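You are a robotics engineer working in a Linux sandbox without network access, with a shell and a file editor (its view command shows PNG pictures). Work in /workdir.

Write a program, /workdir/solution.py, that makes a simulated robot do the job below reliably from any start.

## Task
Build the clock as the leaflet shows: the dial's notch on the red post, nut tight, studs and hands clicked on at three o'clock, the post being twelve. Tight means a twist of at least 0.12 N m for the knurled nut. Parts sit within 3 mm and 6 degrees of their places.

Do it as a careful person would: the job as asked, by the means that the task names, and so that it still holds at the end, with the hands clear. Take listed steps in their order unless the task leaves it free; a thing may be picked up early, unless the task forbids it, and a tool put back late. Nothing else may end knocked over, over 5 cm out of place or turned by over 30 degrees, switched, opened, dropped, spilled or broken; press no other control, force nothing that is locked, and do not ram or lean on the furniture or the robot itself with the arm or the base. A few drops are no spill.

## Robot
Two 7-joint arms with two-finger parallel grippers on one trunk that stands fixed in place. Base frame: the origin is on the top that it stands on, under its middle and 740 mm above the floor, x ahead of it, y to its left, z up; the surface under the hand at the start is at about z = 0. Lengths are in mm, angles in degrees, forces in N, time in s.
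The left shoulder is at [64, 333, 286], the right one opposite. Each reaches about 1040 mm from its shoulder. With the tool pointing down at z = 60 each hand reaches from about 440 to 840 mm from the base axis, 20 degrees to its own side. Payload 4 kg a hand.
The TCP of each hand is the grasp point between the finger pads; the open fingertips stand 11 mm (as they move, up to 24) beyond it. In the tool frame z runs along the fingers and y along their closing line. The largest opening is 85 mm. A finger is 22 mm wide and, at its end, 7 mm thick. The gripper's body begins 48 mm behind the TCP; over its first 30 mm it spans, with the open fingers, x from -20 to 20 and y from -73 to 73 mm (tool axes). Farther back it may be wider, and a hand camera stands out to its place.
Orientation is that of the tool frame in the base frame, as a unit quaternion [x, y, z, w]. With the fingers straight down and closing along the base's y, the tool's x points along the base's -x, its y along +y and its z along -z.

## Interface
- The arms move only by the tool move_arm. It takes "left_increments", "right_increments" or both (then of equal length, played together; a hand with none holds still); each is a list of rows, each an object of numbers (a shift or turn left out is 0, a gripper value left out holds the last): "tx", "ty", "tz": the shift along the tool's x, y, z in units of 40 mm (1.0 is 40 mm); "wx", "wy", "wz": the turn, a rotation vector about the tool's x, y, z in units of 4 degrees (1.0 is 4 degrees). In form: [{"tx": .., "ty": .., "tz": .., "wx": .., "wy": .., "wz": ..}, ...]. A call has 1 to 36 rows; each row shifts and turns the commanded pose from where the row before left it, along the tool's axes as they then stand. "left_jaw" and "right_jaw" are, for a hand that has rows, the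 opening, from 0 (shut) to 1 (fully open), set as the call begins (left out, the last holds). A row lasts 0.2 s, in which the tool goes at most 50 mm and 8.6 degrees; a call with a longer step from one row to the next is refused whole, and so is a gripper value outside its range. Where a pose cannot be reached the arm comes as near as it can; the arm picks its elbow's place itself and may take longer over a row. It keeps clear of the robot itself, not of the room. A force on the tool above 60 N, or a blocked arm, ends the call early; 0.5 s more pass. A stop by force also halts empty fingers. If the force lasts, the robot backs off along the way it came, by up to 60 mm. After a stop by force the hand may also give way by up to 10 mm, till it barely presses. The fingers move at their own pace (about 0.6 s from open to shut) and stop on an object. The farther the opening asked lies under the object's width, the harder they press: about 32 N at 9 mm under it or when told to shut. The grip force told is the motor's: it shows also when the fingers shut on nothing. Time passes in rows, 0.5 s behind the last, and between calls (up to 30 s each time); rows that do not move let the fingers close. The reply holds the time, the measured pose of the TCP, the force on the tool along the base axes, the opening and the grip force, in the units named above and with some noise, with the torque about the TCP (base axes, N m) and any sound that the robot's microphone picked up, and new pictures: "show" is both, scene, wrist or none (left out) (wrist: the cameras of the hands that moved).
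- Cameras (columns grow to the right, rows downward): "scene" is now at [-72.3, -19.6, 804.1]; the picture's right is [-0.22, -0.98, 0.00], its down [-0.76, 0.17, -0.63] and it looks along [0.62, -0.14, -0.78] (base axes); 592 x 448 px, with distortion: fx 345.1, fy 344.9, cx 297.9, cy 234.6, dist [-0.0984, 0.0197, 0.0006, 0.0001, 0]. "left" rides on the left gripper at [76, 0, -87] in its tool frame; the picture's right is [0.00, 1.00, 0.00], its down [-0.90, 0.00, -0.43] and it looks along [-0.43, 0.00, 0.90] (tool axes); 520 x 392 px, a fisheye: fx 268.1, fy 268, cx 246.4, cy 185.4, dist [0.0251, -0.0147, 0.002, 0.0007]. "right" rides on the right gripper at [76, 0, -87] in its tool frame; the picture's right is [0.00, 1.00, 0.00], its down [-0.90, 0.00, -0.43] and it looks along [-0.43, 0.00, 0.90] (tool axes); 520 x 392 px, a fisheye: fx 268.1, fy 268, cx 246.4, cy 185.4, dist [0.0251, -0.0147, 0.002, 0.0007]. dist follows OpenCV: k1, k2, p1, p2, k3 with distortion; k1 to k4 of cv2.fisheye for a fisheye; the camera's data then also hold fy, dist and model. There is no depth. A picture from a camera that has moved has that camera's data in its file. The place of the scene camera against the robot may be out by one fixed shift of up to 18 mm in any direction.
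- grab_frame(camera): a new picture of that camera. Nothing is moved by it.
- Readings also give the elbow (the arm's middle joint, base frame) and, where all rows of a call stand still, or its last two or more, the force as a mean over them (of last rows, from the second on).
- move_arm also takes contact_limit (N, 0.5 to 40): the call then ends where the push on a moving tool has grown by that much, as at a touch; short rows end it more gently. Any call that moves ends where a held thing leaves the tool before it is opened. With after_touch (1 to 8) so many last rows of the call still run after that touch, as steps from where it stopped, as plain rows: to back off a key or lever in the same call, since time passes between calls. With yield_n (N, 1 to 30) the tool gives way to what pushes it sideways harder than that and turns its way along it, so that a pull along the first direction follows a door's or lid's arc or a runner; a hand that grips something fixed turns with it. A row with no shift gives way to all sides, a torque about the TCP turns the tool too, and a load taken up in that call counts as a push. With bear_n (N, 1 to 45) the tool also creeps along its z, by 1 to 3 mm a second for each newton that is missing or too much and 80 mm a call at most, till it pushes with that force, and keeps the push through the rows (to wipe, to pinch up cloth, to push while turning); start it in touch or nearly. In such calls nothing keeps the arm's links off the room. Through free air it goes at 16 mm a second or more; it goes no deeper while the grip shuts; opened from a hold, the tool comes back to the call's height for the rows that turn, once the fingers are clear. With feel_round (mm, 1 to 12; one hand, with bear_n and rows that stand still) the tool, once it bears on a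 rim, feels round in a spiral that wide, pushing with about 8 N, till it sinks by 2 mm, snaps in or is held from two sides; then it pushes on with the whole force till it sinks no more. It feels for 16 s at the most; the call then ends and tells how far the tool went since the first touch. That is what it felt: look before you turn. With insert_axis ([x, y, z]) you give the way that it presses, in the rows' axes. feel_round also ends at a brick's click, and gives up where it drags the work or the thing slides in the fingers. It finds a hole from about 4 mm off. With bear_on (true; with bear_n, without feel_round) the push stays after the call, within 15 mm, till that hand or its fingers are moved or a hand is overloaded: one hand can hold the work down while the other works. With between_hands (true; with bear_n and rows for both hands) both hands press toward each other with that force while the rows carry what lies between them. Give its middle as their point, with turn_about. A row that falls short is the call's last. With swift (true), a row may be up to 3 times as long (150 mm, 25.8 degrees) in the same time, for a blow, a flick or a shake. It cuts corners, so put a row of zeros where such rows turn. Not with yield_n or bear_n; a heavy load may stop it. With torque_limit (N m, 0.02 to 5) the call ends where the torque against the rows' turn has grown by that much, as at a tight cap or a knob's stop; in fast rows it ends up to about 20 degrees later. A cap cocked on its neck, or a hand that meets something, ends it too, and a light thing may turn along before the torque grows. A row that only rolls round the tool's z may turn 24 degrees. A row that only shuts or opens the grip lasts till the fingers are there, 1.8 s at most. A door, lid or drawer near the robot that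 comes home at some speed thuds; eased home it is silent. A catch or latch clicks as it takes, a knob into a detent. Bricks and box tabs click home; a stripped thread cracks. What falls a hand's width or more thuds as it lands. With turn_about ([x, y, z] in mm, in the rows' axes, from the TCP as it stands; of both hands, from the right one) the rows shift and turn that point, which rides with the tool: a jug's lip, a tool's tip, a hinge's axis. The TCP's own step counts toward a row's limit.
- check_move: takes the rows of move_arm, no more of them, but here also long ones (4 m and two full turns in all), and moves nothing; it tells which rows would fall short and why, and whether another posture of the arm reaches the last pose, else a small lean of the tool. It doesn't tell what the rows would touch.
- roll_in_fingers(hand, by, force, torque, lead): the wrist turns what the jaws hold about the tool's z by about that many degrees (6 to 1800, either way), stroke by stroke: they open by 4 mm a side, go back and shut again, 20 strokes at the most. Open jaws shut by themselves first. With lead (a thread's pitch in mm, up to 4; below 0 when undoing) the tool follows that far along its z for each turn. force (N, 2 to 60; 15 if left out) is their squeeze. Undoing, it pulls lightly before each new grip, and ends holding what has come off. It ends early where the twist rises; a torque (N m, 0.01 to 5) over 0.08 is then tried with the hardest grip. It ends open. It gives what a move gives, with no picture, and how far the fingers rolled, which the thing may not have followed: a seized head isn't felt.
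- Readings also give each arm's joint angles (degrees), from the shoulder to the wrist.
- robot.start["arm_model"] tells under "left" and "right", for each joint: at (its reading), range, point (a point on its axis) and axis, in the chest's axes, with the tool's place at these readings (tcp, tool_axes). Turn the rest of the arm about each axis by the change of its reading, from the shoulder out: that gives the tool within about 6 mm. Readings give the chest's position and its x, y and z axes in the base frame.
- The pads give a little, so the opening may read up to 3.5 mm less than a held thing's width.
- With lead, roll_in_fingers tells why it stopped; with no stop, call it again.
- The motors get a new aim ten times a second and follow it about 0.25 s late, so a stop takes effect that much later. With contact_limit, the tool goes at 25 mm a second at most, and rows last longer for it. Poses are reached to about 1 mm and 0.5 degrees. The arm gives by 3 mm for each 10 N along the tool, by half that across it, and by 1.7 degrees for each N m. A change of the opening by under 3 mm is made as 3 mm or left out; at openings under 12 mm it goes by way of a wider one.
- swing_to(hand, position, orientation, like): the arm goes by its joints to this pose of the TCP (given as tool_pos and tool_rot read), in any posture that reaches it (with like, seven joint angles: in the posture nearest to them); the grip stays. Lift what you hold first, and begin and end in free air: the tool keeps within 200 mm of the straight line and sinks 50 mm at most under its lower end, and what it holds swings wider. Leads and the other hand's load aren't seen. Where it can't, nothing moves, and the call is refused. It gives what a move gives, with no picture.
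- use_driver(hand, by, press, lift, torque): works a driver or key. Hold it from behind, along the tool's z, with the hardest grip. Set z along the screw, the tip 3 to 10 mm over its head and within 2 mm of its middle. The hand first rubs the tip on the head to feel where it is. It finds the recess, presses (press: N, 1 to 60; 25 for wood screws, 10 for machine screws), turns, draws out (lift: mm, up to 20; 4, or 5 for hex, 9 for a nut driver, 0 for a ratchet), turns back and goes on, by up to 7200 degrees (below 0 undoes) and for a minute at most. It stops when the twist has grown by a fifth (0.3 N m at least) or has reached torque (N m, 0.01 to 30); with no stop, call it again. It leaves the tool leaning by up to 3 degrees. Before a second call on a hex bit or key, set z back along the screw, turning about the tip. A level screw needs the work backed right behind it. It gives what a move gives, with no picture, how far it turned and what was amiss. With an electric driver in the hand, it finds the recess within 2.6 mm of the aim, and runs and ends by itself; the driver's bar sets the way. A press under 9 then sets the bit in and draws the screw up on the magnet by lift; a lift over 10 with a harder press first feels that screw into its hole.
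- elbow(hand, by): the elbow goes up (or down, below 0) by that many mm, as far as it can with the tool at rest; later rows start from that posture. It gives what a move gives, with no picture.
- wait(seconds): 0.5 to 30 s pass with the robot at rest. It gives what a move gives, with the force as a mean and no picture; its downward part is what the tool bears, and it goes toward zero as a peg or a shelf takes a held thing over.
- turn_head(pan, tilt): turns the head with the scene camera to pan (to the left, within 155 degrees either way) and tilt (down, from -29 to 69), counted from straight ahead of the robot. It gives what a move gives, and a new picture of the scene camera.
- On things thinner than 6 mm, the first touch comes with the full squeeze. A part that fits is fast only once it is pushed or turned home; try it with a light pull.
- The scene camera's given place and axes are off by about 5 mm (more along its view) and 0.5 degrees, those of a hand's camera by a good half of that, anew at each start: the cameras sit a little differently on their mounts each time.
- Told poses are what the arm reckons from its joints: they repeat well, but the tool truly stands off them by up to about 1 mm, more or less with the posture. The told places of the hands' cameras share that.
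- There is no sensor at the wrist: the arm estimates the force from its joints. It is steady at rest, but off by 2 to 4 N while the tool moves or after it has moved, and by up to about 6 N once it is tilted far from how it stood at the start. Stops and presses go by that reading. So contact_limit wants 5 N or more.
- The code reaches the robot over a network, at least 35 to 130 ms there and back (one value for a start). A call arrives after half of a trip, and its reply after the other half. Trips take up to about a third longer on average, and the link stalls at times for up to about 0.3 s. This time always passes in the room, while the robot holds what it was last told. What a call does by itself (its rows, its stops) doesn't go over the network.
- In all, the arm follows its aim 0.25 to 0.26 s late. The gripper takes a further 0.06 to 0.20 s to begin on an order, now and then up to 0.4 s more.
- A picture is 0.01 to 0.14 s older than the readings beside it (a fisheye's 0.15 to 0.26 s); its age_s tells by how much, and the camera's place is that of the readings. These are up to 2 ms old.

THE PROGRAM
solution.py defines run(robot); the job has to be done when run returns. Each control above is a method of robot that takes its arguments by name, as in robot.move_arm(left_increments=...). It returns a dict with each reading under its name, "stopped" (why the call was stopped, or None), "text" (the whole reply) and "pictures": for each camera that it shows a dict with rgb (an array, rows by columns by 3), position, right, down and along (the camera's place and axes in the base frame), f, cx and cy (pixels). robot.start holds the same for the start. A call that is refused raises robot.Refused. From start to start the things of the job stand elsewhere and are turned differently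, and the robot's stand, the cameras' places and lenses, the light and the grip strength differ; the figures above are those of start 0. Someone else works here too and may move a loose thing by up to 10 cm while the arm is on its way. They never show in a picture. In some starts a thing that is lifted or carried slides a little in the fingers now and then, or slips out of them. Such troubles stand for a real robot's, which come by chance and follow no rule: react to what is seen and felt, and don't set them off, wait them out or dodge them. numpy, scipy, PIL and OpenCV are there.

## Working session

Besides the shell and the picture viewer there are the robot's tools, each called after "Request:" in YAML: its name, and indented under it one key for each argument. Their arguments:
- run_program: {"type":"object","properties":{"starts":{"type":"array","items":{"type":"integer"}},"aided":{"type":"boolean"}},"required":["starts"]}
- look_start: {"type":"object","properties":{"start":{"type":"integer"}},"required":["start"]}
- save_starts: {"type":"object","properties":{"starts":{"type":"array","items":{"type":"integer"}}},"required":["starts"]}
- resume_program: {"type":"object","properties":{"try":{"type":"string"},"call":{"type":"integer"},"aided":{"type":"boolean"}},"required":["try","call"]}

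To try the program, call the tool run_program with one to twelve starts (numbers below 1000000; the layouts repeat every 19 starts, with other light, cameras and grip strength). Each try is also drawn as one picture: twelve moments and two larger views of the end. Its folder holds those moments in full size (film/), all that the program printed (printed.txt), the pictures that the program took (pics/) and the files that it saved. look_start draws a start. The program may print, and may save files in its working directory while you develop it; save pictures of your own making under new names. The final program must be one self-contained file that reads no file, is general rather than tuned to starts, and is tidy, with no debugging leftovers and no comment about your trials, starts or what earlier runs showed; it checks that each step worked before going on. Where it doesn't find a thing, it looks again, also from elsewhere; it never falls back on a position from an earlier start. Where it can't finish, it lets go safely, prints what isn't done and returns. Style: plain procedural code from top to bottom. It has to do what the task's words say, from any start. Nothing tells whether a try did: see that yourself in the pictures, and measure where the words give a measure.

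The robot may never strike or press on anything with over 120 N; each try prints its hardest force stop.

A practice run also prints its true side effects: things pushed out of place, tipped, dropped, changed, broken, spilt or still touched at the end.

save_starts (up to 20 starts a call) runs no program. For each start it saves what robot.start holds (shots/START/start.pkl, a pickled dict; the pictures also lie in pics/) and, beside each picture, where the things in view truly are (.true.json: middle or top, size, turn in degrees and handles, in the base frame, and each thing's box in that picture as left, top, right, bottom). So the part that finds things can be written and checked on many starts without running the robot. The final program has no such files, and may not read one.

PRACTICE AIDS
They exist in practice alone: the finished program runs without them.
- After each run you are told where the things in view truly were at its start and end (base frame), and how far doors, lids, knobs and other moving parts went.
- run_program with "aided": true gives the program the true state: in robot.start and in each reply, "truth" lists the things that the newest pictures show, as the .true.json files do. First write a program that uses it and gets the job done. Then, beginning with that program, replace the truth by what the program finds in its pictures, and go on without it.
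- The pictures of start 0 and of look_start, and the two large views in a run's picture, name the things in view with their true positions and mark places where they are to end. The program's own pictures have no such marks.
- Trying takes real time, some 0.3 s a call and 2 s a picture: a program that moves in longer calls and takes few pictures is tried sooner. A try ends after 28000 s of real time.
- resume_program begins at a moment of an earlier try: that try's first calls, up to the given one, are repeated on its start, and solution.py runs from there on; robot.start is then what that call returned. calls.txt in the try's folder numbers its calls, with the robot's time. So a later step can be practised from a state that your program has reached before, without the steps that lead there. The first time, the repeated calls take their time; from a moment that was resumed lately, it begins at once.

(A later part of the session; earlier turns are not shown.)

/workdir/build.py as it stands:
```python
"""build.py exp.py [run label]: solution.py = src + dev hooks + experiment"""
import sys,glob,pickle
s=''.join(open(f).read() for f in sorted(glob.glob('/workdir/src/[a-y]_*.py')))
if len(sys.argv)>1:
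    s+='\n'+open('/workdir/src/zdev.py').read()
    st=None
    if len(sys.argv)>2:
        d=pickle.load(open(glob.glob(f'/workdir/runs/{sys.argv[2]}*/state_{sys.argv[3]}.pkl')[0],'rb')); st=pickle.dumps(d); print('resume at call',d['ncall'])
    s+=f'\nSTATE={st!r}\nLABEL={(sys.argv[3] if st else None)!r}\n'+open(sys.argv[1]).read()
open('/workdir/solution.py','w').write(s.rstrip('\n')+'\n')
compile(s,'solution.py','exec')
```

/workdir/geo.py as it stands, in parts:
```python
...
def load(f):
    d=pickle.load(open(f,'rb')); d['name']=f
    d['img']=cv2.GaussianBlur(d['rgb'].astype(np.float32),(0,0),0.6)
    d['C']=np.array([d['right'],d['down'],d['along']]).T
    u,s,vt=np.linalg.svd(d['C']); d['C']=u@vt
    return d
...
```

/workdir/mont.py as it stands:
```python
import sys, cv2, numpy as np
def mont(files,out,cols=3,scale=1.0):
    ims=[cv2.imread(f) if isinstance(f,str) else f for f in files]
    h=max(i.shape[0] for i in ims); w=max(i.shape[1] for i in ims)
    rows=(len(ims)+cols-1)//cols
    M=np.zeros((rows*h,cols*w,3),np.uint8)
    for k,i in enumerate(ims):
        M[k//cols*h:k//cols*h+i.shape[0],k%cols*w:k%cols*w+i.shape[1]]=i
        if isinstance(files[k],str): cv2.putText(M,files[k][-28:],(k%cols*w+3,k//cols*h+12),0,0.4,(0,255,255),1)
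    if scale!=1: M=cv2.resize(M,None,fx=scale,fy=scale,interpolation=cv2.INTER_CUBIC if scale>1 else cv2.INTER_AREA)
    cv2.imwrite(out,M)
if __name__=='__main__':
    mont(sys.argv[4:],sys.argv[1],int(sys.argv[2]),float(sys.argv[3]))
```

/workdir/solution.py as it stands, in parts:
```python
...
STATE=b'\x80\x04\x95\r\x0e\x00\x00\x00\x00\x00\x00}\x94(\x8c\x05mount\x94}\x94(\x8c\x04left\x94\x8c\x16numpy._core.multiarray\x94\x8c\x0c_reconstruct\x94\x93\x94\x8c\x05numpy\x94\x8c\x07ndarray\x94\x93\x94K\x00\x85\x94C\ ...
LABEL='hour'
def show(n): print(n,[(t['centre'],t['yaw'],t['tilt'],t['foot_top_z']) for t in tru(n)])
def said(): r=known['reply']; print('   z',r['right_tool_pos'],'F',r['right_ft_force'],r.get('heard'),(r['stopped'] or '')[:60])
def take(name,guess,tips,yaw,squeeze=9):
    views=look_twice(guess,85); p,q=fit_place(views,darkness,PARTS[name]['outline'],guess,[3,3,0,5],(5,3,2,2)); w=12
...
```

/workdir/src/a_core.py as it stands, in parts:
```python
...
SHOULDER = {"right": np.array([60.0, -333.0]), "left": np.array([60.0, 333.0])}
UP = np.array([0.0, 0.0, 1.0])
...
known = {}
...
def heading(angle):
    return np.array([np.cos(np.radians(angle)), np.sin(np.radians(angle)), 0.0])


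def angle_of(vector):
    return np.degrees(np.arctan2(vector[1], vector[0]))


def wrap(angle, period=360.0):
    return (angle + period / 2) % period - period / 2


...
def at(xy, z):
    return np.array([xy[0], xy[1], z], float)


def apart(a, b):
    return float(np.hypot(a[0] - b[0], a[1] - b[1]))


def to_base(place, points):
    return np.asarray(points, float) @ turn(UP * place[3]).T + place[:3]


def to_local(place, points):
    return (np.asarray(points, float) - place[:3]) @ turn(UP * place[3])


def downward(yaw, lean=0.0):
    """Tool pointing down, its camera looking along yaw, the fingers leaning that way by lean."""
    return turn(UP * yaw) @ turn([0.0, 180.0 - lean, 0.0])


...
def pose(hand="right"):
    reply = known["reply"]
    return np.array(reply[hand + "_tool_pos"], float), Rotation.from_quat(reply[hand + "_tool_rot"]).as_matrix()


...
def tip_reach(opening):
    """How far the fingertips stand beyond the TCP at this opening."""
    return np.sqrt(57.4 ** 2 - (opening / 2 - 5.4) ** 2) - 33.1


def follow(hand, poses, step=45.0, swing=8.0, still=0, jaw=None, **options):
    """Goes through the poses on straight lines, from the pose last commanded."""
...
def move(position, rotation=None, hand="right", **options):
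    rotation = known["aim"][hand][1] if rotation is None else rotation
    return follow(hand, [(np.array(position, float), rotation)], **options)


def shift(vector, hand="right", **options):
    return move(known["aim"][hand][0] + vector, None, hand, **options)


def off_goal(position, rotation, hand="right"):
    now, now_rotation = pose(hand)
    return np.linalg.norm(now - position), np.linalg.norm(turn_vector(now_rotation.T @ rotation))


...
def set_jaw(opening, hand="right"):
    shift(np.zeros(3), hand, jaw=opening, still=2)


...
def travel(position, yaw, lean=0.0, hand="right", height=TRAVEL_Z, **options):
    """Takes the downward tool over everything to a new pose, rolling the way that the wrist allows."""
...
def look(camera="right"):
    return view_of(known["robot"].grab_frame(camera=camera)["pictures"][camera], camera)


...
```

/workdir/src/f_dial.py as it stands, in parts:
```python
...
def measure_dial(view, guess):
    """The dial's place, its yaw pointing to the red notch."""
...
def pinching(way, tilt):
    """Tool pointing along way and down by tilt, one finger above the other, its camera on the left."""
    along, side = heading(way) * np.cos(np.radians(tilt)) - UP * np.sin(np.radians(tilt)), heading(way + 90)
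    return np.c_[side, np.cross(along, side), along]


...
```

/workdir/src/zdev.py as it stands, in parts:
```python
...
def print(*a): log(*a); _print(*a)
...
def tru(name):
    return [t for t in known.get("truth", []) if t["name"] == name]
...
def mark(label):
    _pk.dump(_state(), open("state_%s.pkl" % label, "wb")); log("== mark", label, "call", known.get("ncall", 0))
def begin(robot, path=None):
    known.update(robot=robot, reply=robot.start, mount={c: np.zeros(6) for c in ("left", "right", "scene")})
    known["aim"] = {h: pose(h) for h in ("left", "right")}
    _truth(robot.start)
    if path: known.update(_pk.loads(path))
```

View /workdir/v/m.png

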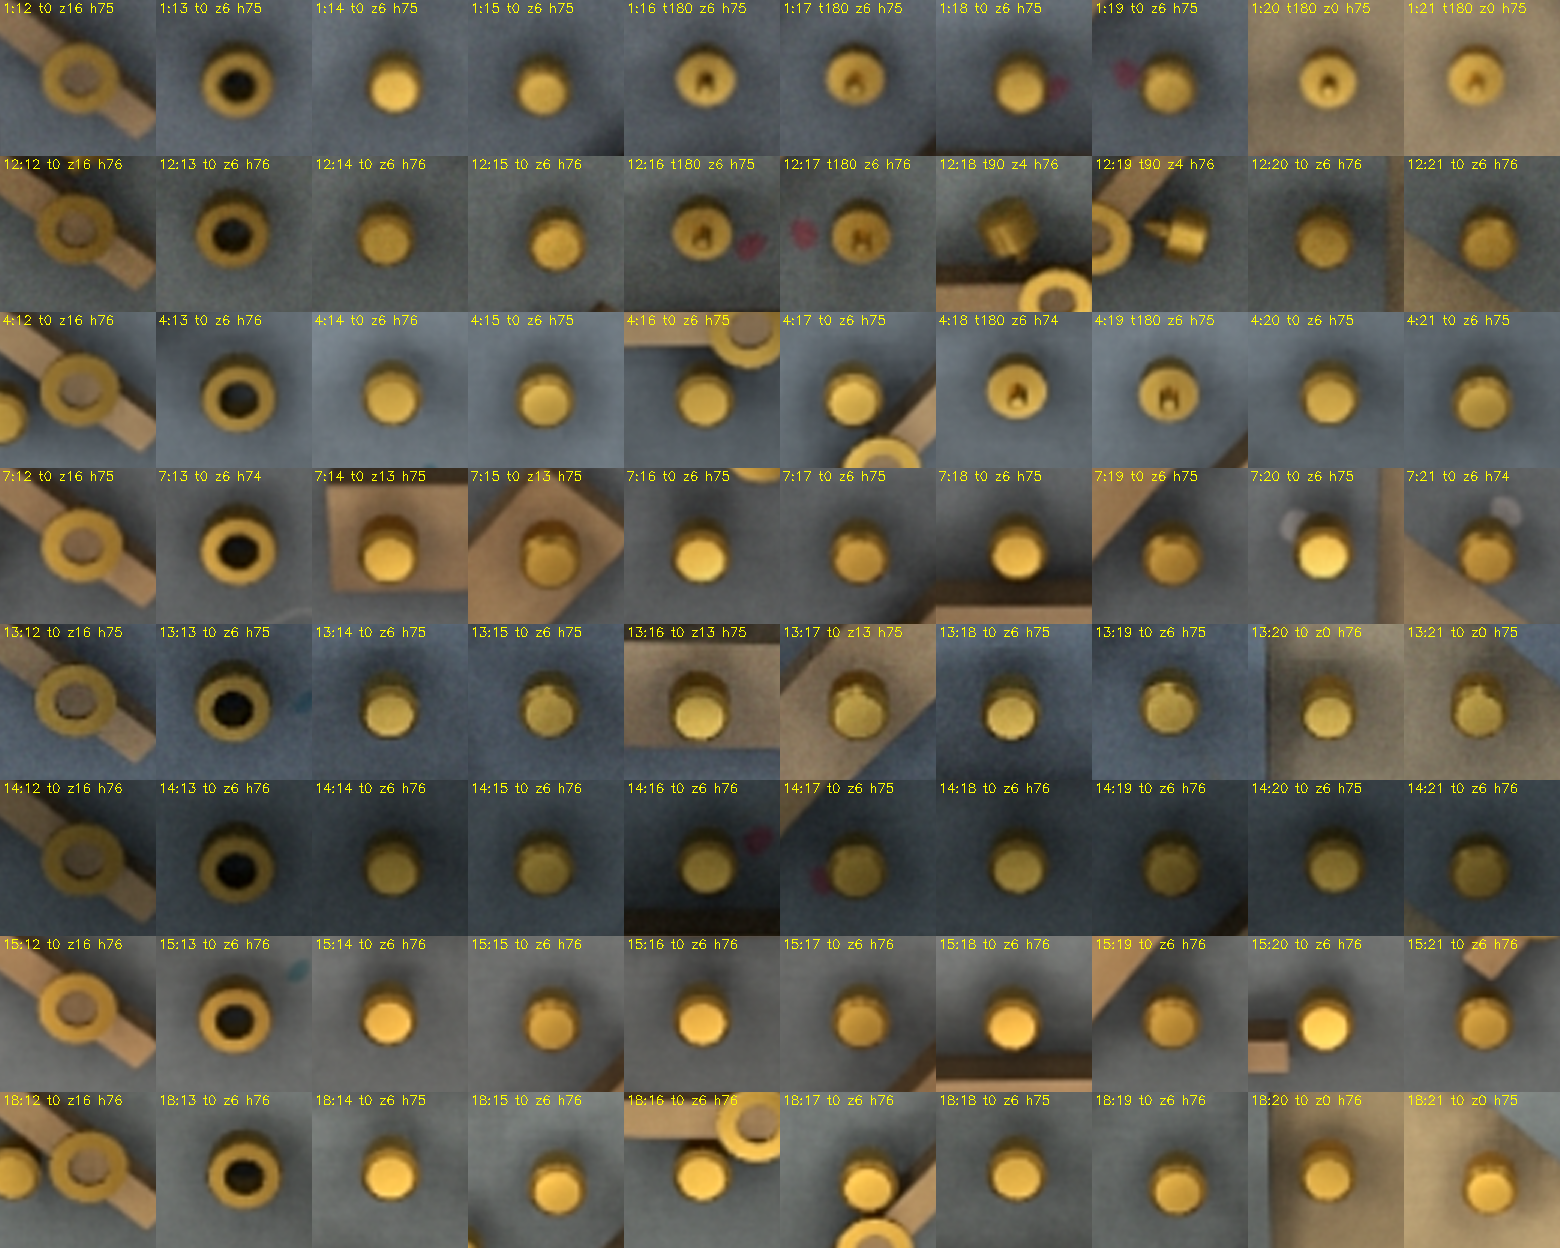

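```bash
cd /workdir; ls -la v | head -40; ls runs/003*/ runs/002*/ | head -60
```

```text
total 9012
drwxr-xr-x 2 agent agent    4096 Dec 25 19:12 .
drwxr-xr-x 8 agent agent    4096 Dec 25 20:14 ..
-rw-r--r-- 1 agent agent 2498826 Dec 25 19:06 a.png
-rw-r--r-- 1 agent agent 2450158 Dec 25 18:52 b.png
-rw-r--r-- 1 agent agent 1892848 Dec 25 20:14 m.png
-rw-r--r-- 1 agent agent 2365267 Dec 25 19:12 m1.png
runs/002_start0/:
calls.txt
film
film.png
leaf0.pkl
leaf0.png
leaf1.pkl
leaf1.png
leaf2.pkl
leaf2.png
leaf3.pkl
leaf3.png
leaf4.pkl
leaf4.png
leaf5.pkl
leaf5.png
leaf6.pkl
leaf6.png
pics
printed.txt
solution.py
top0.pkl
top0.png

runs/003_start0/:
bra0.pkl
bra0.png
bra1.pkl
bra1.png
calls.txt
dial0.pkl
dial0.png
dial1.pkl
dial1.png
film
film.png
hh0.pkl
hh0.png
hh1.pkl
hh1.png
jig0.pkl
jig0.png
jig1.pkl
jig1.png
leaf0.pkl
leaf0.png
leaf1.pkl
leaf1.png
leaf2.pkl
leaf2.png
leaf3.pkl
leaf3.png
leaf4.pkl
leaf4.png
leaf5.pkl
leaf5.png
leaf6.pkl
leaf6.png
mh0.pkl
mh0.png
```

```bash
cd /workdir; python - <<'EOF'
import cv2
from mont import mont
mont([cv2.imread(f'runs/003_start0/leaf{i}.png') for i in range(7)],'v/m.png',3)
EOF
```

```text
(no output)
```

View /workdir/v/m.png

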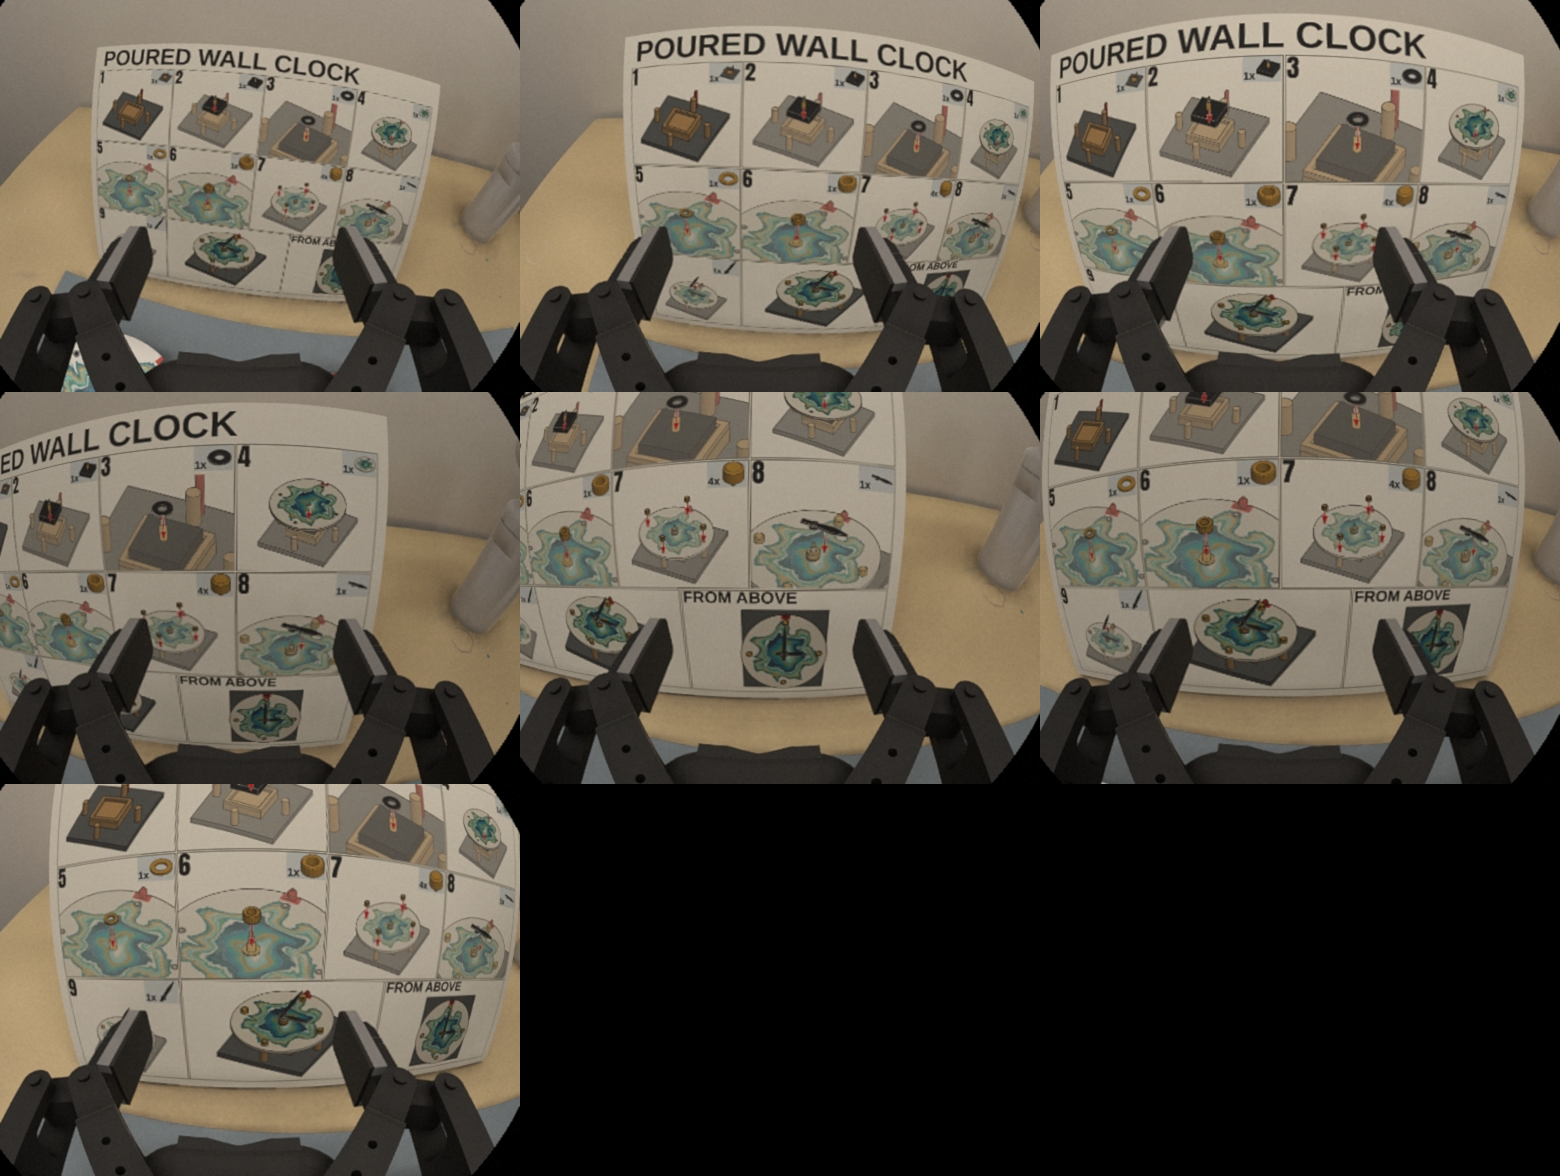

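```bash
cd /workdir; cat > e10.py <<'EOF'
def show(n): print(n,[(t['centre'],t['yaw'],t['tilt'],t['foot_top_z']) for t in tru(n)])
def said(): r=known['reply']; print('   z',r['right_tool_pos'],'F',r['right_ft_force'],r['right_ft_torque'],r.get('heard'),(r['stopped'] or '')[:60])
def run(robot):
    begin(robot,STATE)
    B=known['board']
    D=to_base(B,[-225,22,30]); y=angle_of(D[:2]-SHOULDER['right'])
    for op,push,ang in ((85,5,-90),(85,3,80),(50,5,-60)):
        travel(at(D,130)-heading(y+30)*70,y+30,25,still=2,jaw=op)
        D,q=measure_dial(look(),np.r_[D[:3],0]); print(D,q); show('poured dial')
        lean=15
        def P(yaw,z):
            R=downward(yaw,lean); return at(D,z)-R@[-11*0,0,tip_reach(op)]+UP*11*np.sin(np.radians(lean))-heading(yaw)*0,R
        def P(yaw,z):
            R=downward(yaw,lean); return at(D,z)-R@[-11,0,tip_reach(op)],R
        y0=y-ang/2
        print(P(y0,0)[1]@[11,0,0])
        follow('right',[P(y0,70),P(y0,48)],still=1); print(off_goal(*P(y0,48)))
        move(*P(y0,36),step=1.5,contact_limit=5); said(); z=(pose()[0]+pose()[1]@[-11,0,tip_reach(op)])[2]; print('z',z)
        move(*P(y0,z-push),step=2,still=2); said()
        follow('right',[P(y0+ang*k,z-push) for k in np.linspace(0.1,1,10)],swing=5,still=2); said()
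        move(*P(y0+ang,70)); look(); show('poured dial')
    travel(at(D,130)-heading(y+30)*70,y+30,25,still=2,jaw=op)
    D,q=measure_dial(look(),np.r_[D[:3],0]); print(D,q); show('poured dial')
EOF
python -c "
from off import *
print(downward(0,15)@[11,0,0],downward(0,15)@[0,0,1])"; grep -n "roll_of(start_yaw" src/a_core.py; python build.py e10.py 008 rubber
```

```text
[-10.63   0.    -2.85] [ 0.26  0.   -0.97]
165:    first, last = roll_of(start_yaw, start, hand), roll_of(yaw, position, hand)
resume at call 62
```

```bash
cd /workdir; cat > e10.py <<'EOF'
def show(n): print(n,[(t['centre'],t['yaw'],t['tilt'],t['foot_top_z']) for t in tru(n)])
def said(): r=known['reply']; print('   z',r['right_tool_pos'],'F',r['right_ft_force'],r['right_ft_torque'],r.get('heard'),(r['stopped'] or '')[:60])
def run(robot):
    begin(robot,STATE)
    B=known['board']
    D=to_base(B,[-225,22,30]); y=angle_of(D[:2]-SHOULDER['right'])
    for op,push,ang in ((85,5,-90),(85,3,80),(50,5,-60),(85,0,0)):
        travel(at(D,170)-heading(y)*85,y+180,-20,still=2,jaw=op)
        D,q=measure_dial(look(),np.r_[D[:3],0]); print(D,q); show('poured dial')
        if not ang: break
        def P(yaw,z):
            R=downward(yaw,-15); return at(D,z)-R@[-11,0,tip_reach(op)],R
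        y0=y+180-ang/2
        follow('right',[P(y0,70),P(y0,48)],still=1); print(off_goal(*P(y0,48)))
        move(*P(y0,36),step=1.5,contact_limit=5); said(); z=(pose()[0]+pose()[1]@[-11,0,tip_reach(op)])[2]; print('z',z)
        move(*P(y0,z-push),step=2,still=2); said()
        follow('right',[P(y0+ang*k,z-push) for k in np.linspace(0.1,1,10)],swing=5,still=2); said()
        move(*P(y0+ang,70)); look(); show('poured dial')
EOF
python build.py e10.py 008 rubber
```

```text
resume at call 62
```

Request:
resume_program:
  try: "008_start0"
  call: 62
  aided: true

```text
start 0: the program ran to its end; ended at 131 s after 26 calls; force stops 0; side effects: none; picture: runs/016_start0/film.png
truly, at the start (base frame, mm): clock jig middle [583.0, -328.0, 38.0], turned 134.0 degrees; clock movement middle [527.0, -117.0, 30.0], turned -41.0 degrees; rubber washer middle [498.0, -69.0, 17.0], turned 134.0 degrees; poured dial middle [744.0, -485.0, 39.0], turned 99.0 degrees; brass washer middle [464.0, -33.0, 17.0], turned 134.0 degrees; knurled nut middle [523.0, -193.0, 10.0], turned 104.0 degrees; hour stud middle [431.0, -137.0, 13.0], turned -152.0 degrees; hour stud middle [543.0, -53.0, 13.0], turned 35.0 degrees; hour stud middle [491.0, -30.0, 13.0], turned 170.0 degrees; hour stud middle [474.0, 3.0, 13.0], turned 62.0 degrees; hour hand middle [417.0, -204.0, 21.0], turned 134.0 degrees; minute hand middle [371.0, -236.0, 21.0], turned 44.0 degrees; leaflet middle [471.0, -609.0, 133.0], turned 138.0 degrees; clock work board middle [603.0, -309.0, 18.0], turned 134.0 degrees
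truly, at the end (base frame, mm): clock jig middle [583.0, -328.0, 38.0], turned 134.0 degrees; clock movement middle [588.0, -324.0, 60.0], turned -46.0 degrees; rubber washer middle [588.0, -324.0, 54.0], turned 134.0 degrees; poured dial middle [747.0, -483.0, 39.0], turned 76.0 degrees; knurled nut middle [523.0, -193.0, 10.0], turned 104.0 degrees; hour stud middle [431.0, -137.0, 13.0], turned -152.0 degrees; hour stud middle [543.0, -53.0, 13.0], turned 35.0 degrees; hour hand middle [417.0, -204.0, 21.0], turned 134.0 degrees; minute hand middle [371.0, -236.0, 21.0], turned 44.0 degrees; clock work board middle [603.0, -309.0, 18.0], turned 134.0 degrees; leaflet middle [471.0, -609.0, 133.0], turned 138.0 degrees
[ 745.09 -485.61   36.    189.17] 0.98989898989899
poured dial [([744.0, -485.0, 39.0], 99.0, 0, [36.0, 42.0])]
(np.float64(0.8191720740612686), np.float64(0.19991166171780317))
   z [752.6, -482.3, 55.6] F [-0.1, 0.4, 0.7] [-0.03, -0.12, 0.11] None stopped in row 9 (right hand): the force on the tool changed
z 42.41773532794002
   z [752.5, -481.8, 55.4] F [-0.6, 0.2, 6.5] [0.04, -0.02, -0.04] None 
   z [751.0, -492.7, 55.6] F [2.5, -2.2, 7.8] [0.16, 0.33, 0.09] None 
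poured dial [([748.0, -485.0, 39.0], 13.0, 0, [36.0, 42.0])]
[ 748.45 -485.2    36.    103.33] 0.9191919191919192
poured dial [([748.0, -485.0, 39.0], 13.0, 0, [36.0, 42.0])]
(np.float64(0.8102918990468989), np.float64(0.06060672986658264))
   z [754.1, -490.5, 55.4] F [0.4, -1.3, 1.4] [0.14, 0.04, 0.03] None stopped in row 8 (right hand): the force on the tool changed
z 42.23062458968587
   z [753.6, -490.6, 55.3] F [1.8, -0.8, 3.8] [0.16, 0.11, 0.1] None 
   z [755.7, -481.7, 55.4] F [0.8, 1.6, 4.6] [-0.14, 0.04, -0.09] None 
poured dial [([748.0, -486.0, 39.0], 88.0, 0, [36.0, 42.0])]
[ 749.4  -486.99   36.    177.63] 0.9696969696969697
poured dial [([748.0, -486.0, 39.0], 88.0, 0, [36.0, 42.0])]
(np.float64(1.1564414077128449), np.float64(0.23432978203655883))
   z [754.4, -486.3, 65.1] F [-0.4, 0.1, 1.2] [0.04, -0.03, 0.02] None stopped in row 9 (right hand): the force on the tool changed
z 42.13384707745765
   z [754.8, -486.3, 65.1] F [-3.1, -0.2, 7.1] [0.09, 0.05, 0.07] None 
   z [755.3, -492.1, 65.3] F [1.1, -2.6, 6.1] [0.22, 0.01, 0.13] None 
poured dial [([747.0, -483.0, 39.0], 76.0, 0, [36.0, 42.0])]
[ 748.25 -484.4    36.    166.36] 0.9595959595959596
poured dial [([747.0, -483.0, 39.0], 76.0, 0, [36.0, 42.0])]
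```

```bash
cd /workdir; grep -n "pic\|mark" runs/010*/log.txt runs/011*/log.txt | grep -v scene | cut -c1-120; grep -v pic runs/011*/log.txt | cut -c1-200 | head -30; python - <<'EOF'
from off import *
L=[]
for r in ('010*','011*'):
    for f in sorted(glob.glob(R(r)+'/v*.pkl')):
        v=pickle.load(open(f,'rb'))
        if v['camera']=='right':
            im=v['rgb'][:,:,::-1].copy(); cv2.putText(im,f[-7:-4],(3,14),0,.5,(0,255,255),1); L.append(im)
print(len(L)); mont([L[i] for i in (1,2,3,4,5,6,8,10,12)],'v/m.png',3)
EOF
```

```text
runs/010_start0/log.txt:2:   [64] pic 22 right ['run', '<module>']
runs/010_start0/log.txt:9:   [68] pic 23 right ['run', '<module>']
runs/010_start0/log.txt:12:== mark rim call 69
runs/010_start0/log.txt:14:   [71] pic 25 right ['run', '<module>']
runs/010_start0/log.txt:18:   [74] pic 27 right ['run', '<module>']
runs/010_start0/log.txt:22:   [77] pic 29 right ['run', '<module>']
runs/010_start0/log.txt:25:== mark lifted call 78
runs/010_start0/log.txt:27:   [80] pic 31 right ['run', '<module>']
runs/010_start0/log.txt:31:== mark over call 81
runs/011_start0/log.txt:2:   [83] pic 33 right ['run', '<module>']
runs/011_start0/log.txt:6:   [86] pic 35 right ['run', '<module>']
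runs/011_start0/log.txt:10:   [89] pic 37 right ['run', '<module>']
runs/011_start0/log.txt:14:   [92] pic 39 right ['run', '<module>']
runs/011_start0/log.txt:18:   [95] pic 41 right ['run', '<module>']
runs/011_start0/log.txt:22:   [98] pic 43 right ['run', '<module>']
runs/011_start0/log.txt:25:== mark down call 99
runs/011_start0/log.txt:27:   [101] pic 45 right ['run', '<module>']
runs/011_start0/log.txt:31:   [104] pic 47 right ['run', '<module>']
runs/011_start0/log.txt:35:   [107] pic 49 right ['run', '<module>']
runs/011_start0/log.txt:40:   [111] pic 51 right ['run', '<module>']
runs/011_start0/log.txt:43:== mark dial call 112
   [82] t113 {right: 3} p[517.9, -272.6, 105.4] e[ 0.1 -0.7  0. ] F[0.6, -4.4, 1.7] g6.0  
[([587.0, -324.0, 93.0], 134.0, 8)] [0.34, 0.45, 0.66]
   [85] t116 {right: 11, cl: 5} p[517.9, -272.4, 93.6] e[ 0.1 -0.5  0.2] F[0.8, -4.7, 1.0] g6.0  
[([587.0, -324.0, 81.0], 134.0, 8)] [0.37, 0.43, 0.79]
   [88] t118 {right: 7, cl: 5} p[517.9, -272.4, 87.5] e[ 0.1 -0.5  0.1] F[0.9, -4.8, 1.3] g6.0  
[([587.0, -323.0, 75.0], 134.0, 8)] [0.31, 0.38, 0.76]
   [91] t120 {right: 4, cl: 5} p[518.0, -272.5, 85.8] e[ 0.2 -0.6  0.4] F[0.6, -4.8, 1.3] g6.0  
[([587.0, -323.0, 73.0], 134.0, 8)] [0.29, 0.31, 0.78]
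   [94] t121 {right: 4, cl: 5} p[518.0, -272.5, 83.8] e[ 0.2 -0.6  0.4] F[0.8, -5.0, 1.4] g6.0  
[([587.0, -323.0, 71.0], 134.0, 8)] [0.28, 0.45, 0.74]
   [97] t123 {right: 4, cl: 5} p[517.9, -272.2, 81.6] e[ 0.1 -0.3  0.2] F[0.7, -4.8, 1.7] g6.0  
[([587.0, -323.0, 69.0], 134.0, 8)] [0.32, 0.49, 0.71]
== mark down call 99
   [100] t124 {right: 3, right_jaw: 0.14} p[517.9, -272.2, 81.4] e[ 0.1 -0.3  0. ] F[0.8, -4.8, 2.3] g12.0  
[([587.0, -323.0, 67.0], 134.0, 8)] [0.26, 0.43, 0.69]
   [103] t126 {right: 3, right_jaw: 0.21} p[517.9, -272.3, 81.3] e[ 0.1 -0.4 -0.1] F[0.9, -4.7, 2.3] g17.9  
[([587.0, -323.0, 66.0], 134.0, 7)] [0.26, 0.43, 0.68]
   [106] t130 {right: 20, cl: 10} p[490.1, -252.5, 80.9] e[ 0.6 -1.3 -0.5] F[1.5, -4.8, 3.0] g17.9  
[([587.0, -323.0, 58.0], 135.0, 0)] [0.37, 0.31, 0.52]
   [109] t132 {right: 2} p[489.7, -252.8, 161.4] e[ 0.2 -1.6  0. ] F[1.1, -5.3, 3.1] g17.9  
   [110] t136 {right: 15} p[588.2, -325.8, 169.6] e[ 0.3 -0.8 -0.4] F[-0.5, 0.1, 0.7] g17.9  
[([587.0, -323.0, 58.0], 135.0, 0)] [-0.11, -0.04, -0.13]
== mark dial call 112
16
```

View /workdir/v/m.png

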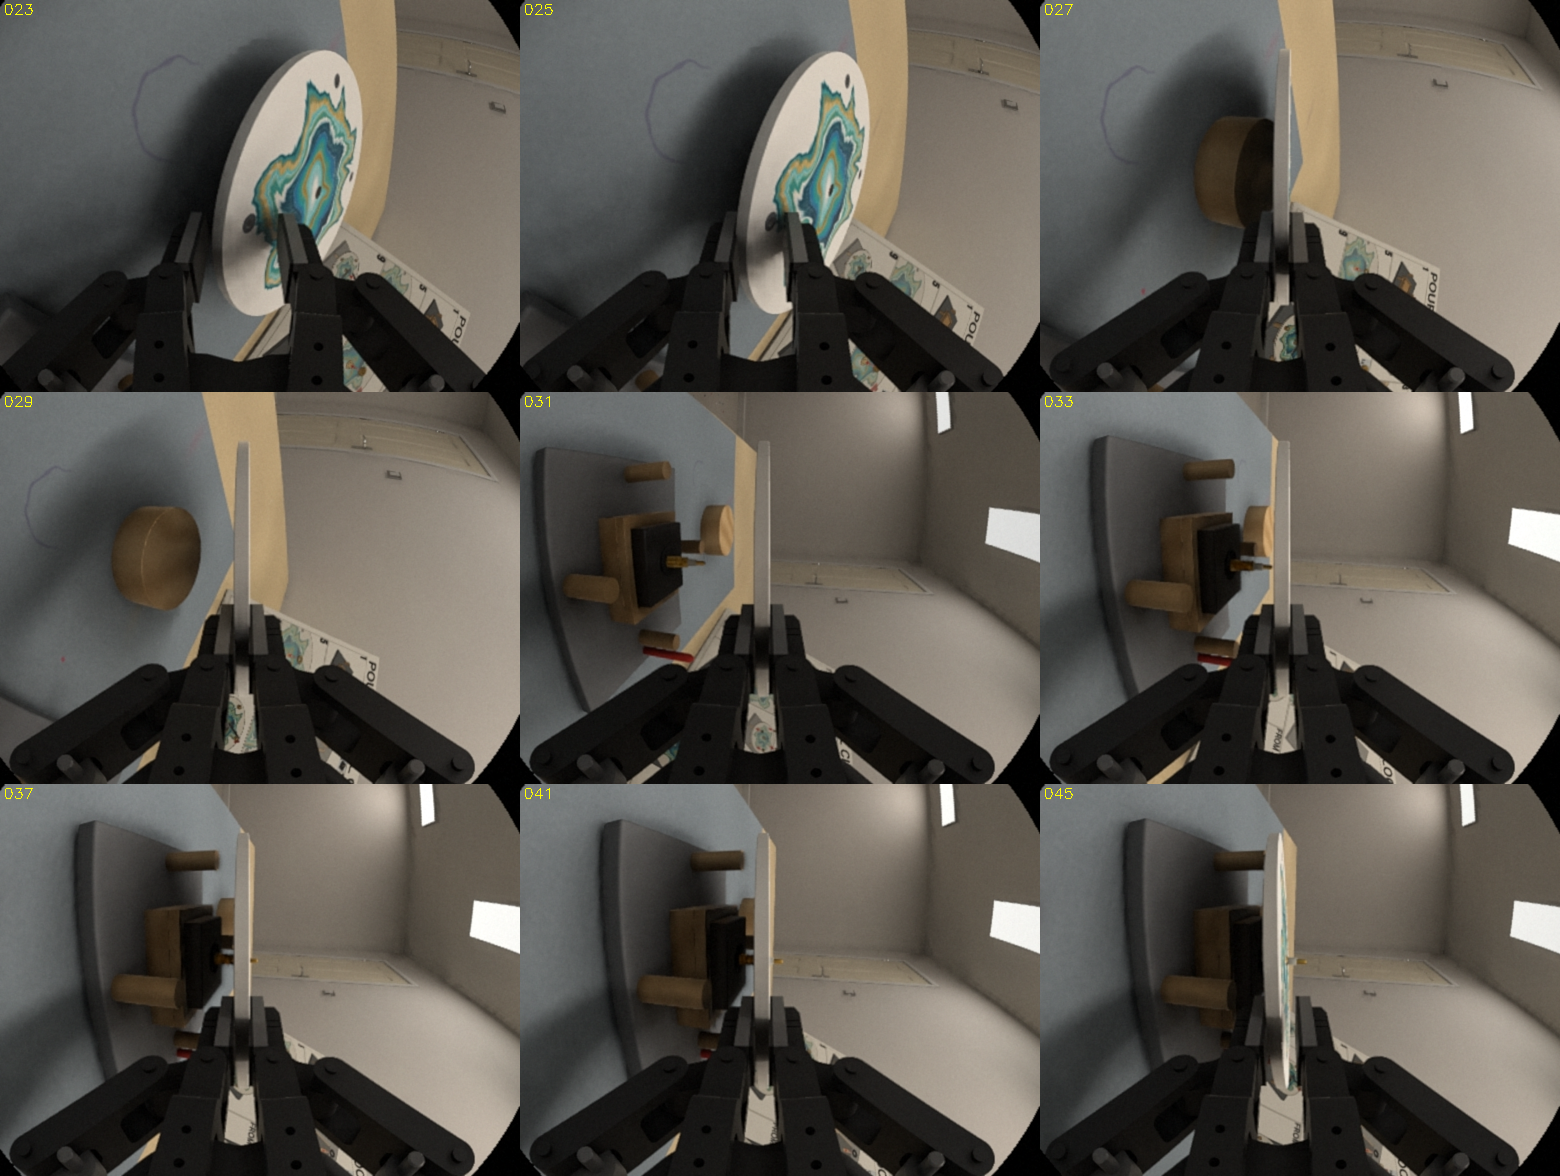

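```bash
cd /workdir; cat > e11.py <<'EOF'
def show(n): print(n,[(t['centre'],t['yaw'],t['tilt'],t['foot_top_z']) for t in tru(n)])
def said(): r=known['reply']; print('   z',r['right_tool_pos'],'F',r['right_ft_force'],r['right_ft_torque'],r.get('heard'),(r['stopped'] or '')[:60])
def run(robot):
    begin(robot,STATE)
    B=known['board']; J=known['jig']; S=known['shaft']; way=known['way2']+DYAW
    R=pinching(way,8); held=np.array([0,-3,85-20+tip_reach(6)])
    P=lambda z:at(S,z)-R@held+[0.5,1,0]+OFF
    move(P(92),R,still=2); said()
    r=move(P(64),R,step=1.5,contact_limit=5,still=2); said(); look(); show('poured dial'); print((pose()[0]+R@held)-at(S,0))
    set_jaw(18); look(); show('poured dial')
    shift(-heading(way)*35,step=2,still=2,contact_limit=10); said(); look(); show('poured dial')
    shift(UP*80); travel(at(J,170),way-90,still=2); look(); show('poured dial'); mark('dial')
DYAW,OFF=-3,np.array([0,2.2,0])
EOF
python build.py e11.py 010 over
```

```text
resume at call 81
```

Request:
resume_program:
  try: "010_start0"
  call: 81
  aided: true

```text
start 0: the program ran to its end; ended at 129 s after 10 calls; force stops 0; side effects: none; picture: runs/017_start0/film.png
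truly, at the start (base frame, mm): clock jig middle [583.0, -328.0, 38.0], turned 134.0 degrees; clock movement middle [527.0, -117.0, 30.0], turned -41.0 degrees; rubber washer middle [498.0, -69.0, 17.0], turned 134.0 degrees; poured dial middle [744.0, -485.0, 39.0], turned 99.0 degrees; brass washer middle [464.0, -33.0, 17.0], turned 134.0 degrees; knurled nut middle [523.0, -193.0, 10.0], turned 104.0 degrees; hour stud middle [431.0, -137.0, 13.0], turned -152.0 degrees; hour stud middle [543.0, -53.0, 13.0], turned 35.0 degrees; hour stud middle [491.0, -30.0, 13.0], turned 170.0 degrees; hour stud middle [474.0, 3.0, 13.0], turned 62.0 degrees; hour hand middle [417.0, -204.0, 21.0], turned 134.0 degrees; minute hand middle [371.0, -236.0, 21.0], turned 44.0 degrees; leaflet middle [471.0, -609.0, 133.0], turned 138.0 degrees; clock work board middle [603.0, -309.0, 18.0], turned 134.0 degrees
truly, at the end (base frame, mm): clock jig middle [583.0, -328.0, 38.0], turned 134.0 degrees; clock movement middle [587.0, -323.0, 60.0], turned -46.0 degrees; rubber washer middle [587.0, -323.0, 54.0], turned 134.0 degrees; poured dial middle [587.0, -323.0, 65.0], turned 132.0 degrees; brass washer middle [464.0, -33.0, 17.0], turned 134.0 degrees; knurled nut middle [523.0, -193.0, 10.0], turned 104.0 degrees; hour stud middle [431.0, -137.0, 13.0], turned -152.0 degrees; hour stud middle [543.0, -53.0, 13.0], turned 35.0 degrees; hour stud middle [491.0, -30.0, 13.0], turned 170.0 degrees; hour stud middle [474.0, 3.0, 13.0], turned 62.0 degrees; hour hand middle [417.0, -204.0, 21.0], turned 134.0 degrees; minute hand middle [371.0, -236.0, 21.0], turned 44.0 degrees; clock work board middle [603.0, -309.0, 18.0], turned 134.0 degrees; leaflet middle [471.0,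 -609.0, 133.0], turned 138.0 degrees
   z [520.2, -266.1, 106.9] F [0.9, -4.2, 2.0] [0.32, 0.49, 0.53] None 
   z [520.9, -266.8, 83.4] F [1.2, -6.2, 1.7] [0.29, 0.34, 0.69] None stopped in row 19 (right hand): the force on the tool change
poured dial [([587.0, -322.0, 72.0], 131.0, 7, [56.0, 88.0])]
[ 0.8   2.42 68.01]
poured dial [([587.0, -323.0, 67.0], 131.0, 8, [48.0, 86.0])]
   z [494.1, -244.8, 83.3] F [0.8, -4.5, 2.6] [0.3, 0.33, 0.56] None 
poured dial [([587.0, -323.0, 65.0], 132.0, 5, [53.0, 77.0])]
poured dial [([587.0, -323.0, 65.0], 132.0, 5, [53.0, 77.0])]
```

```bash
cd /workdir; python - <<'EOF'
from off import *
import json
for s in range(19):
    fs=glob.glob(f'shots/{s}/pics/*.true.json')
    if not fs: continue
    T={}
    for f in fs:
        for t in json.load(open(f))['things']: T[(t['name'],tuple(t['centre']))]=t
    g=lambda n:[t for k,t in T.items() if k[0]==n]
    if not g('clock work board') or not g('clock jig'): print(s,'?'); continue
    b=g('clock work board')[0]; B=np.r_[b['centre'][:2],0,b['yaw']]; j=g('clock jig')[0]
    J=at(j['centre'],0)-6*heading(j['yaw']+90)
    sh=SHOULDER['right']; holes=[J+68.75*heading(j['yaw']+90*k) for k in range(4)]
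    f=lambda t:(np.round(to_local(B,t['centre'])[:2]).astype(int).tolist(),int(apart(t['centre'],sh)))
    print(s,'B',b['centre'][:2],'jig',np.round(to_local(B,J)[:2]),int(wrap(j['yaw']-b['yaw'])),'far hole',int(max(apart(h,sh) for h in holes)),'dial',[f(t)[1] for t in g('poured dial')],'mov',[f(t) for t in g('clock movement')],'nut',[f(t) for t in g('knurled nut')],'studs',[(*f(t),t['tilt']) for t in g('hour stud')], 'min',[f(t)[1] for t in g('minute hand')])
EOF
```

```text
0 B [603.0, -309.0] jig [ 0. 22.] 0 far hole 579 dial [700] mov [([191, -79], 514)] nut [([139, -23], 483)] studs [([243, 4], 419, 0), ([226, -135], 558, 0), ([278, -113], 526, 0), ([314, -124], 533, 0)] min [325]
1 B [629.0, -346.0] jig [11.  0.] 2 far hole 613 dial [737] mov [([371, -1], 396)] nut [([129, -19], 499)] studs [([234, -125], 547, 0), ([240, -55], 479, 180), ([301, 17], 392, 0), ([407, -71], 464, 180)] min [340]
2 B [611.0, -320.0] jig [-0. 22.] 0 far hole 586 dial [710] mov [([39, -105], 610)] nut [([150, 8], 455)] studs [([192, -87], 524, 0), ([299, -60], 471, 0), ([312, -114], 523, 180), ([339, 16], 391, 0)] min [330]
4 B [665.0, -452.0] jig [-0. 22.] 0 far hole 663 dial [803] mov [([91, -112], 620)] nut [([109, -20], 542)] studs [([193, -70], 522, 0), ([286, -107], 504, 0), ([272, -51], 462, 180), ([329, -60], 443, 0)] min [375]
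5 ?
6 B [659.0, -364.0] jig [-1. 23.] 0 far hole 639 dial [770] mov [([169, -115], 586)] nut [([180, 12], 471)] studs [([213, -37], 496, 0), ([289, 43], 391, 0), ([247, -51], 493, 180), ([361, 8], 402, 0)] min [366]
7 B [728.0, -436.0] jig [ 0. 23.] 0 far hole 719 dial [855] mov [([372, 65], 382)] nut [([108, -83], 653)] studs [([212, -17], 536, 0), ([284, -116], 583, 0), ([270, 8], 482, 0), ([369, -94], 530, 0)] min [437]
8 B [700.0, -417.0] jig [-0. 22.] 0 far hole 689 dial [824] mov [([330, 104], 341)] nut [([132, -10], 554)] studs [([185, -117], 606, 0), ([299, -59], 499, 0), ([255, -41], 504, 0), ([359, -68], 485, 0)] min [407]
9 B [700.0, -417.0] jig [-0. 22.] 0 far hole 689 dial [824] mov [([126, -133], 652)] nut [([112, -1], 562)] studs [([198, 4], 499, 0), ([235, 22], 462, 180), ([280, -47], 497, 0), ([392, -63], 471, 0)] min [407]
10 B [624.0, -334.0] jig [-1. 23.] 0 far hole 600 dial [729] mov [([378, 29], 369)] nut [([112, 35], 463)] studs [([225, -57], 487, 0), ([264, 23], 398, 0), ([284, -104], 515, 0), ([304, -62], 470, 0)] min [337]
11 B [686.0, -395.0] jig [-0. 22.] 0 far hole 670 dial [804] mov [([-15, -132], 730)] nut [([181, -6], 506)] studs [([197, 19], 477, 0), ([241, 18], 453, 180), ([308, -74], 504, 0), ([294, 31], 414, 0)] min [394]
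12 ?
13 B [629.0, -346.0] jig [-0. 22.] 0 far hole 606 dial [737] mov [([165, -43], 501)] nut [([151, 42], 436)] studs [([233, 28], 407, 0), ([247, -18], 442, 0), ([264, 19], 402, 0), ([392, 19], 374, 0)] min [340]
14 B [700.0, -417.0] jig [ -2. -29.] 179 far hole 718 dial [824] mov [([333, 124], 323)] nut [([158, 19], 515)] studs [([190, -58], 554, 0), ([299, 11], 437, 0), ([303, -50], 489, 0), ([359, 15], 408, 0)] min [407]
15 ?
16 B [665.0, -452.0] jig [-0. 22.] 0 far hole 663 dial [803] mov [([144, -93], 571)] nut [([119, 18], 510)] studs [([234, 29], 419, 0), ([288, 33], 382, 0), ([283, -17], 427, 0), ([392, 37], 328, 0)] min [375]
17 ?
18 B [665.0, -382.0] jig [  1. -77.] 174 far hole 713 dial [780] mov [([327, 54], 364)] nut [([181, -34], 511)] studs [([256, -51], 489, 0), ([285, -104], 527, 0), ([284, -56], 483, 0), ([392, -18], 416, 0)] min [372]
```

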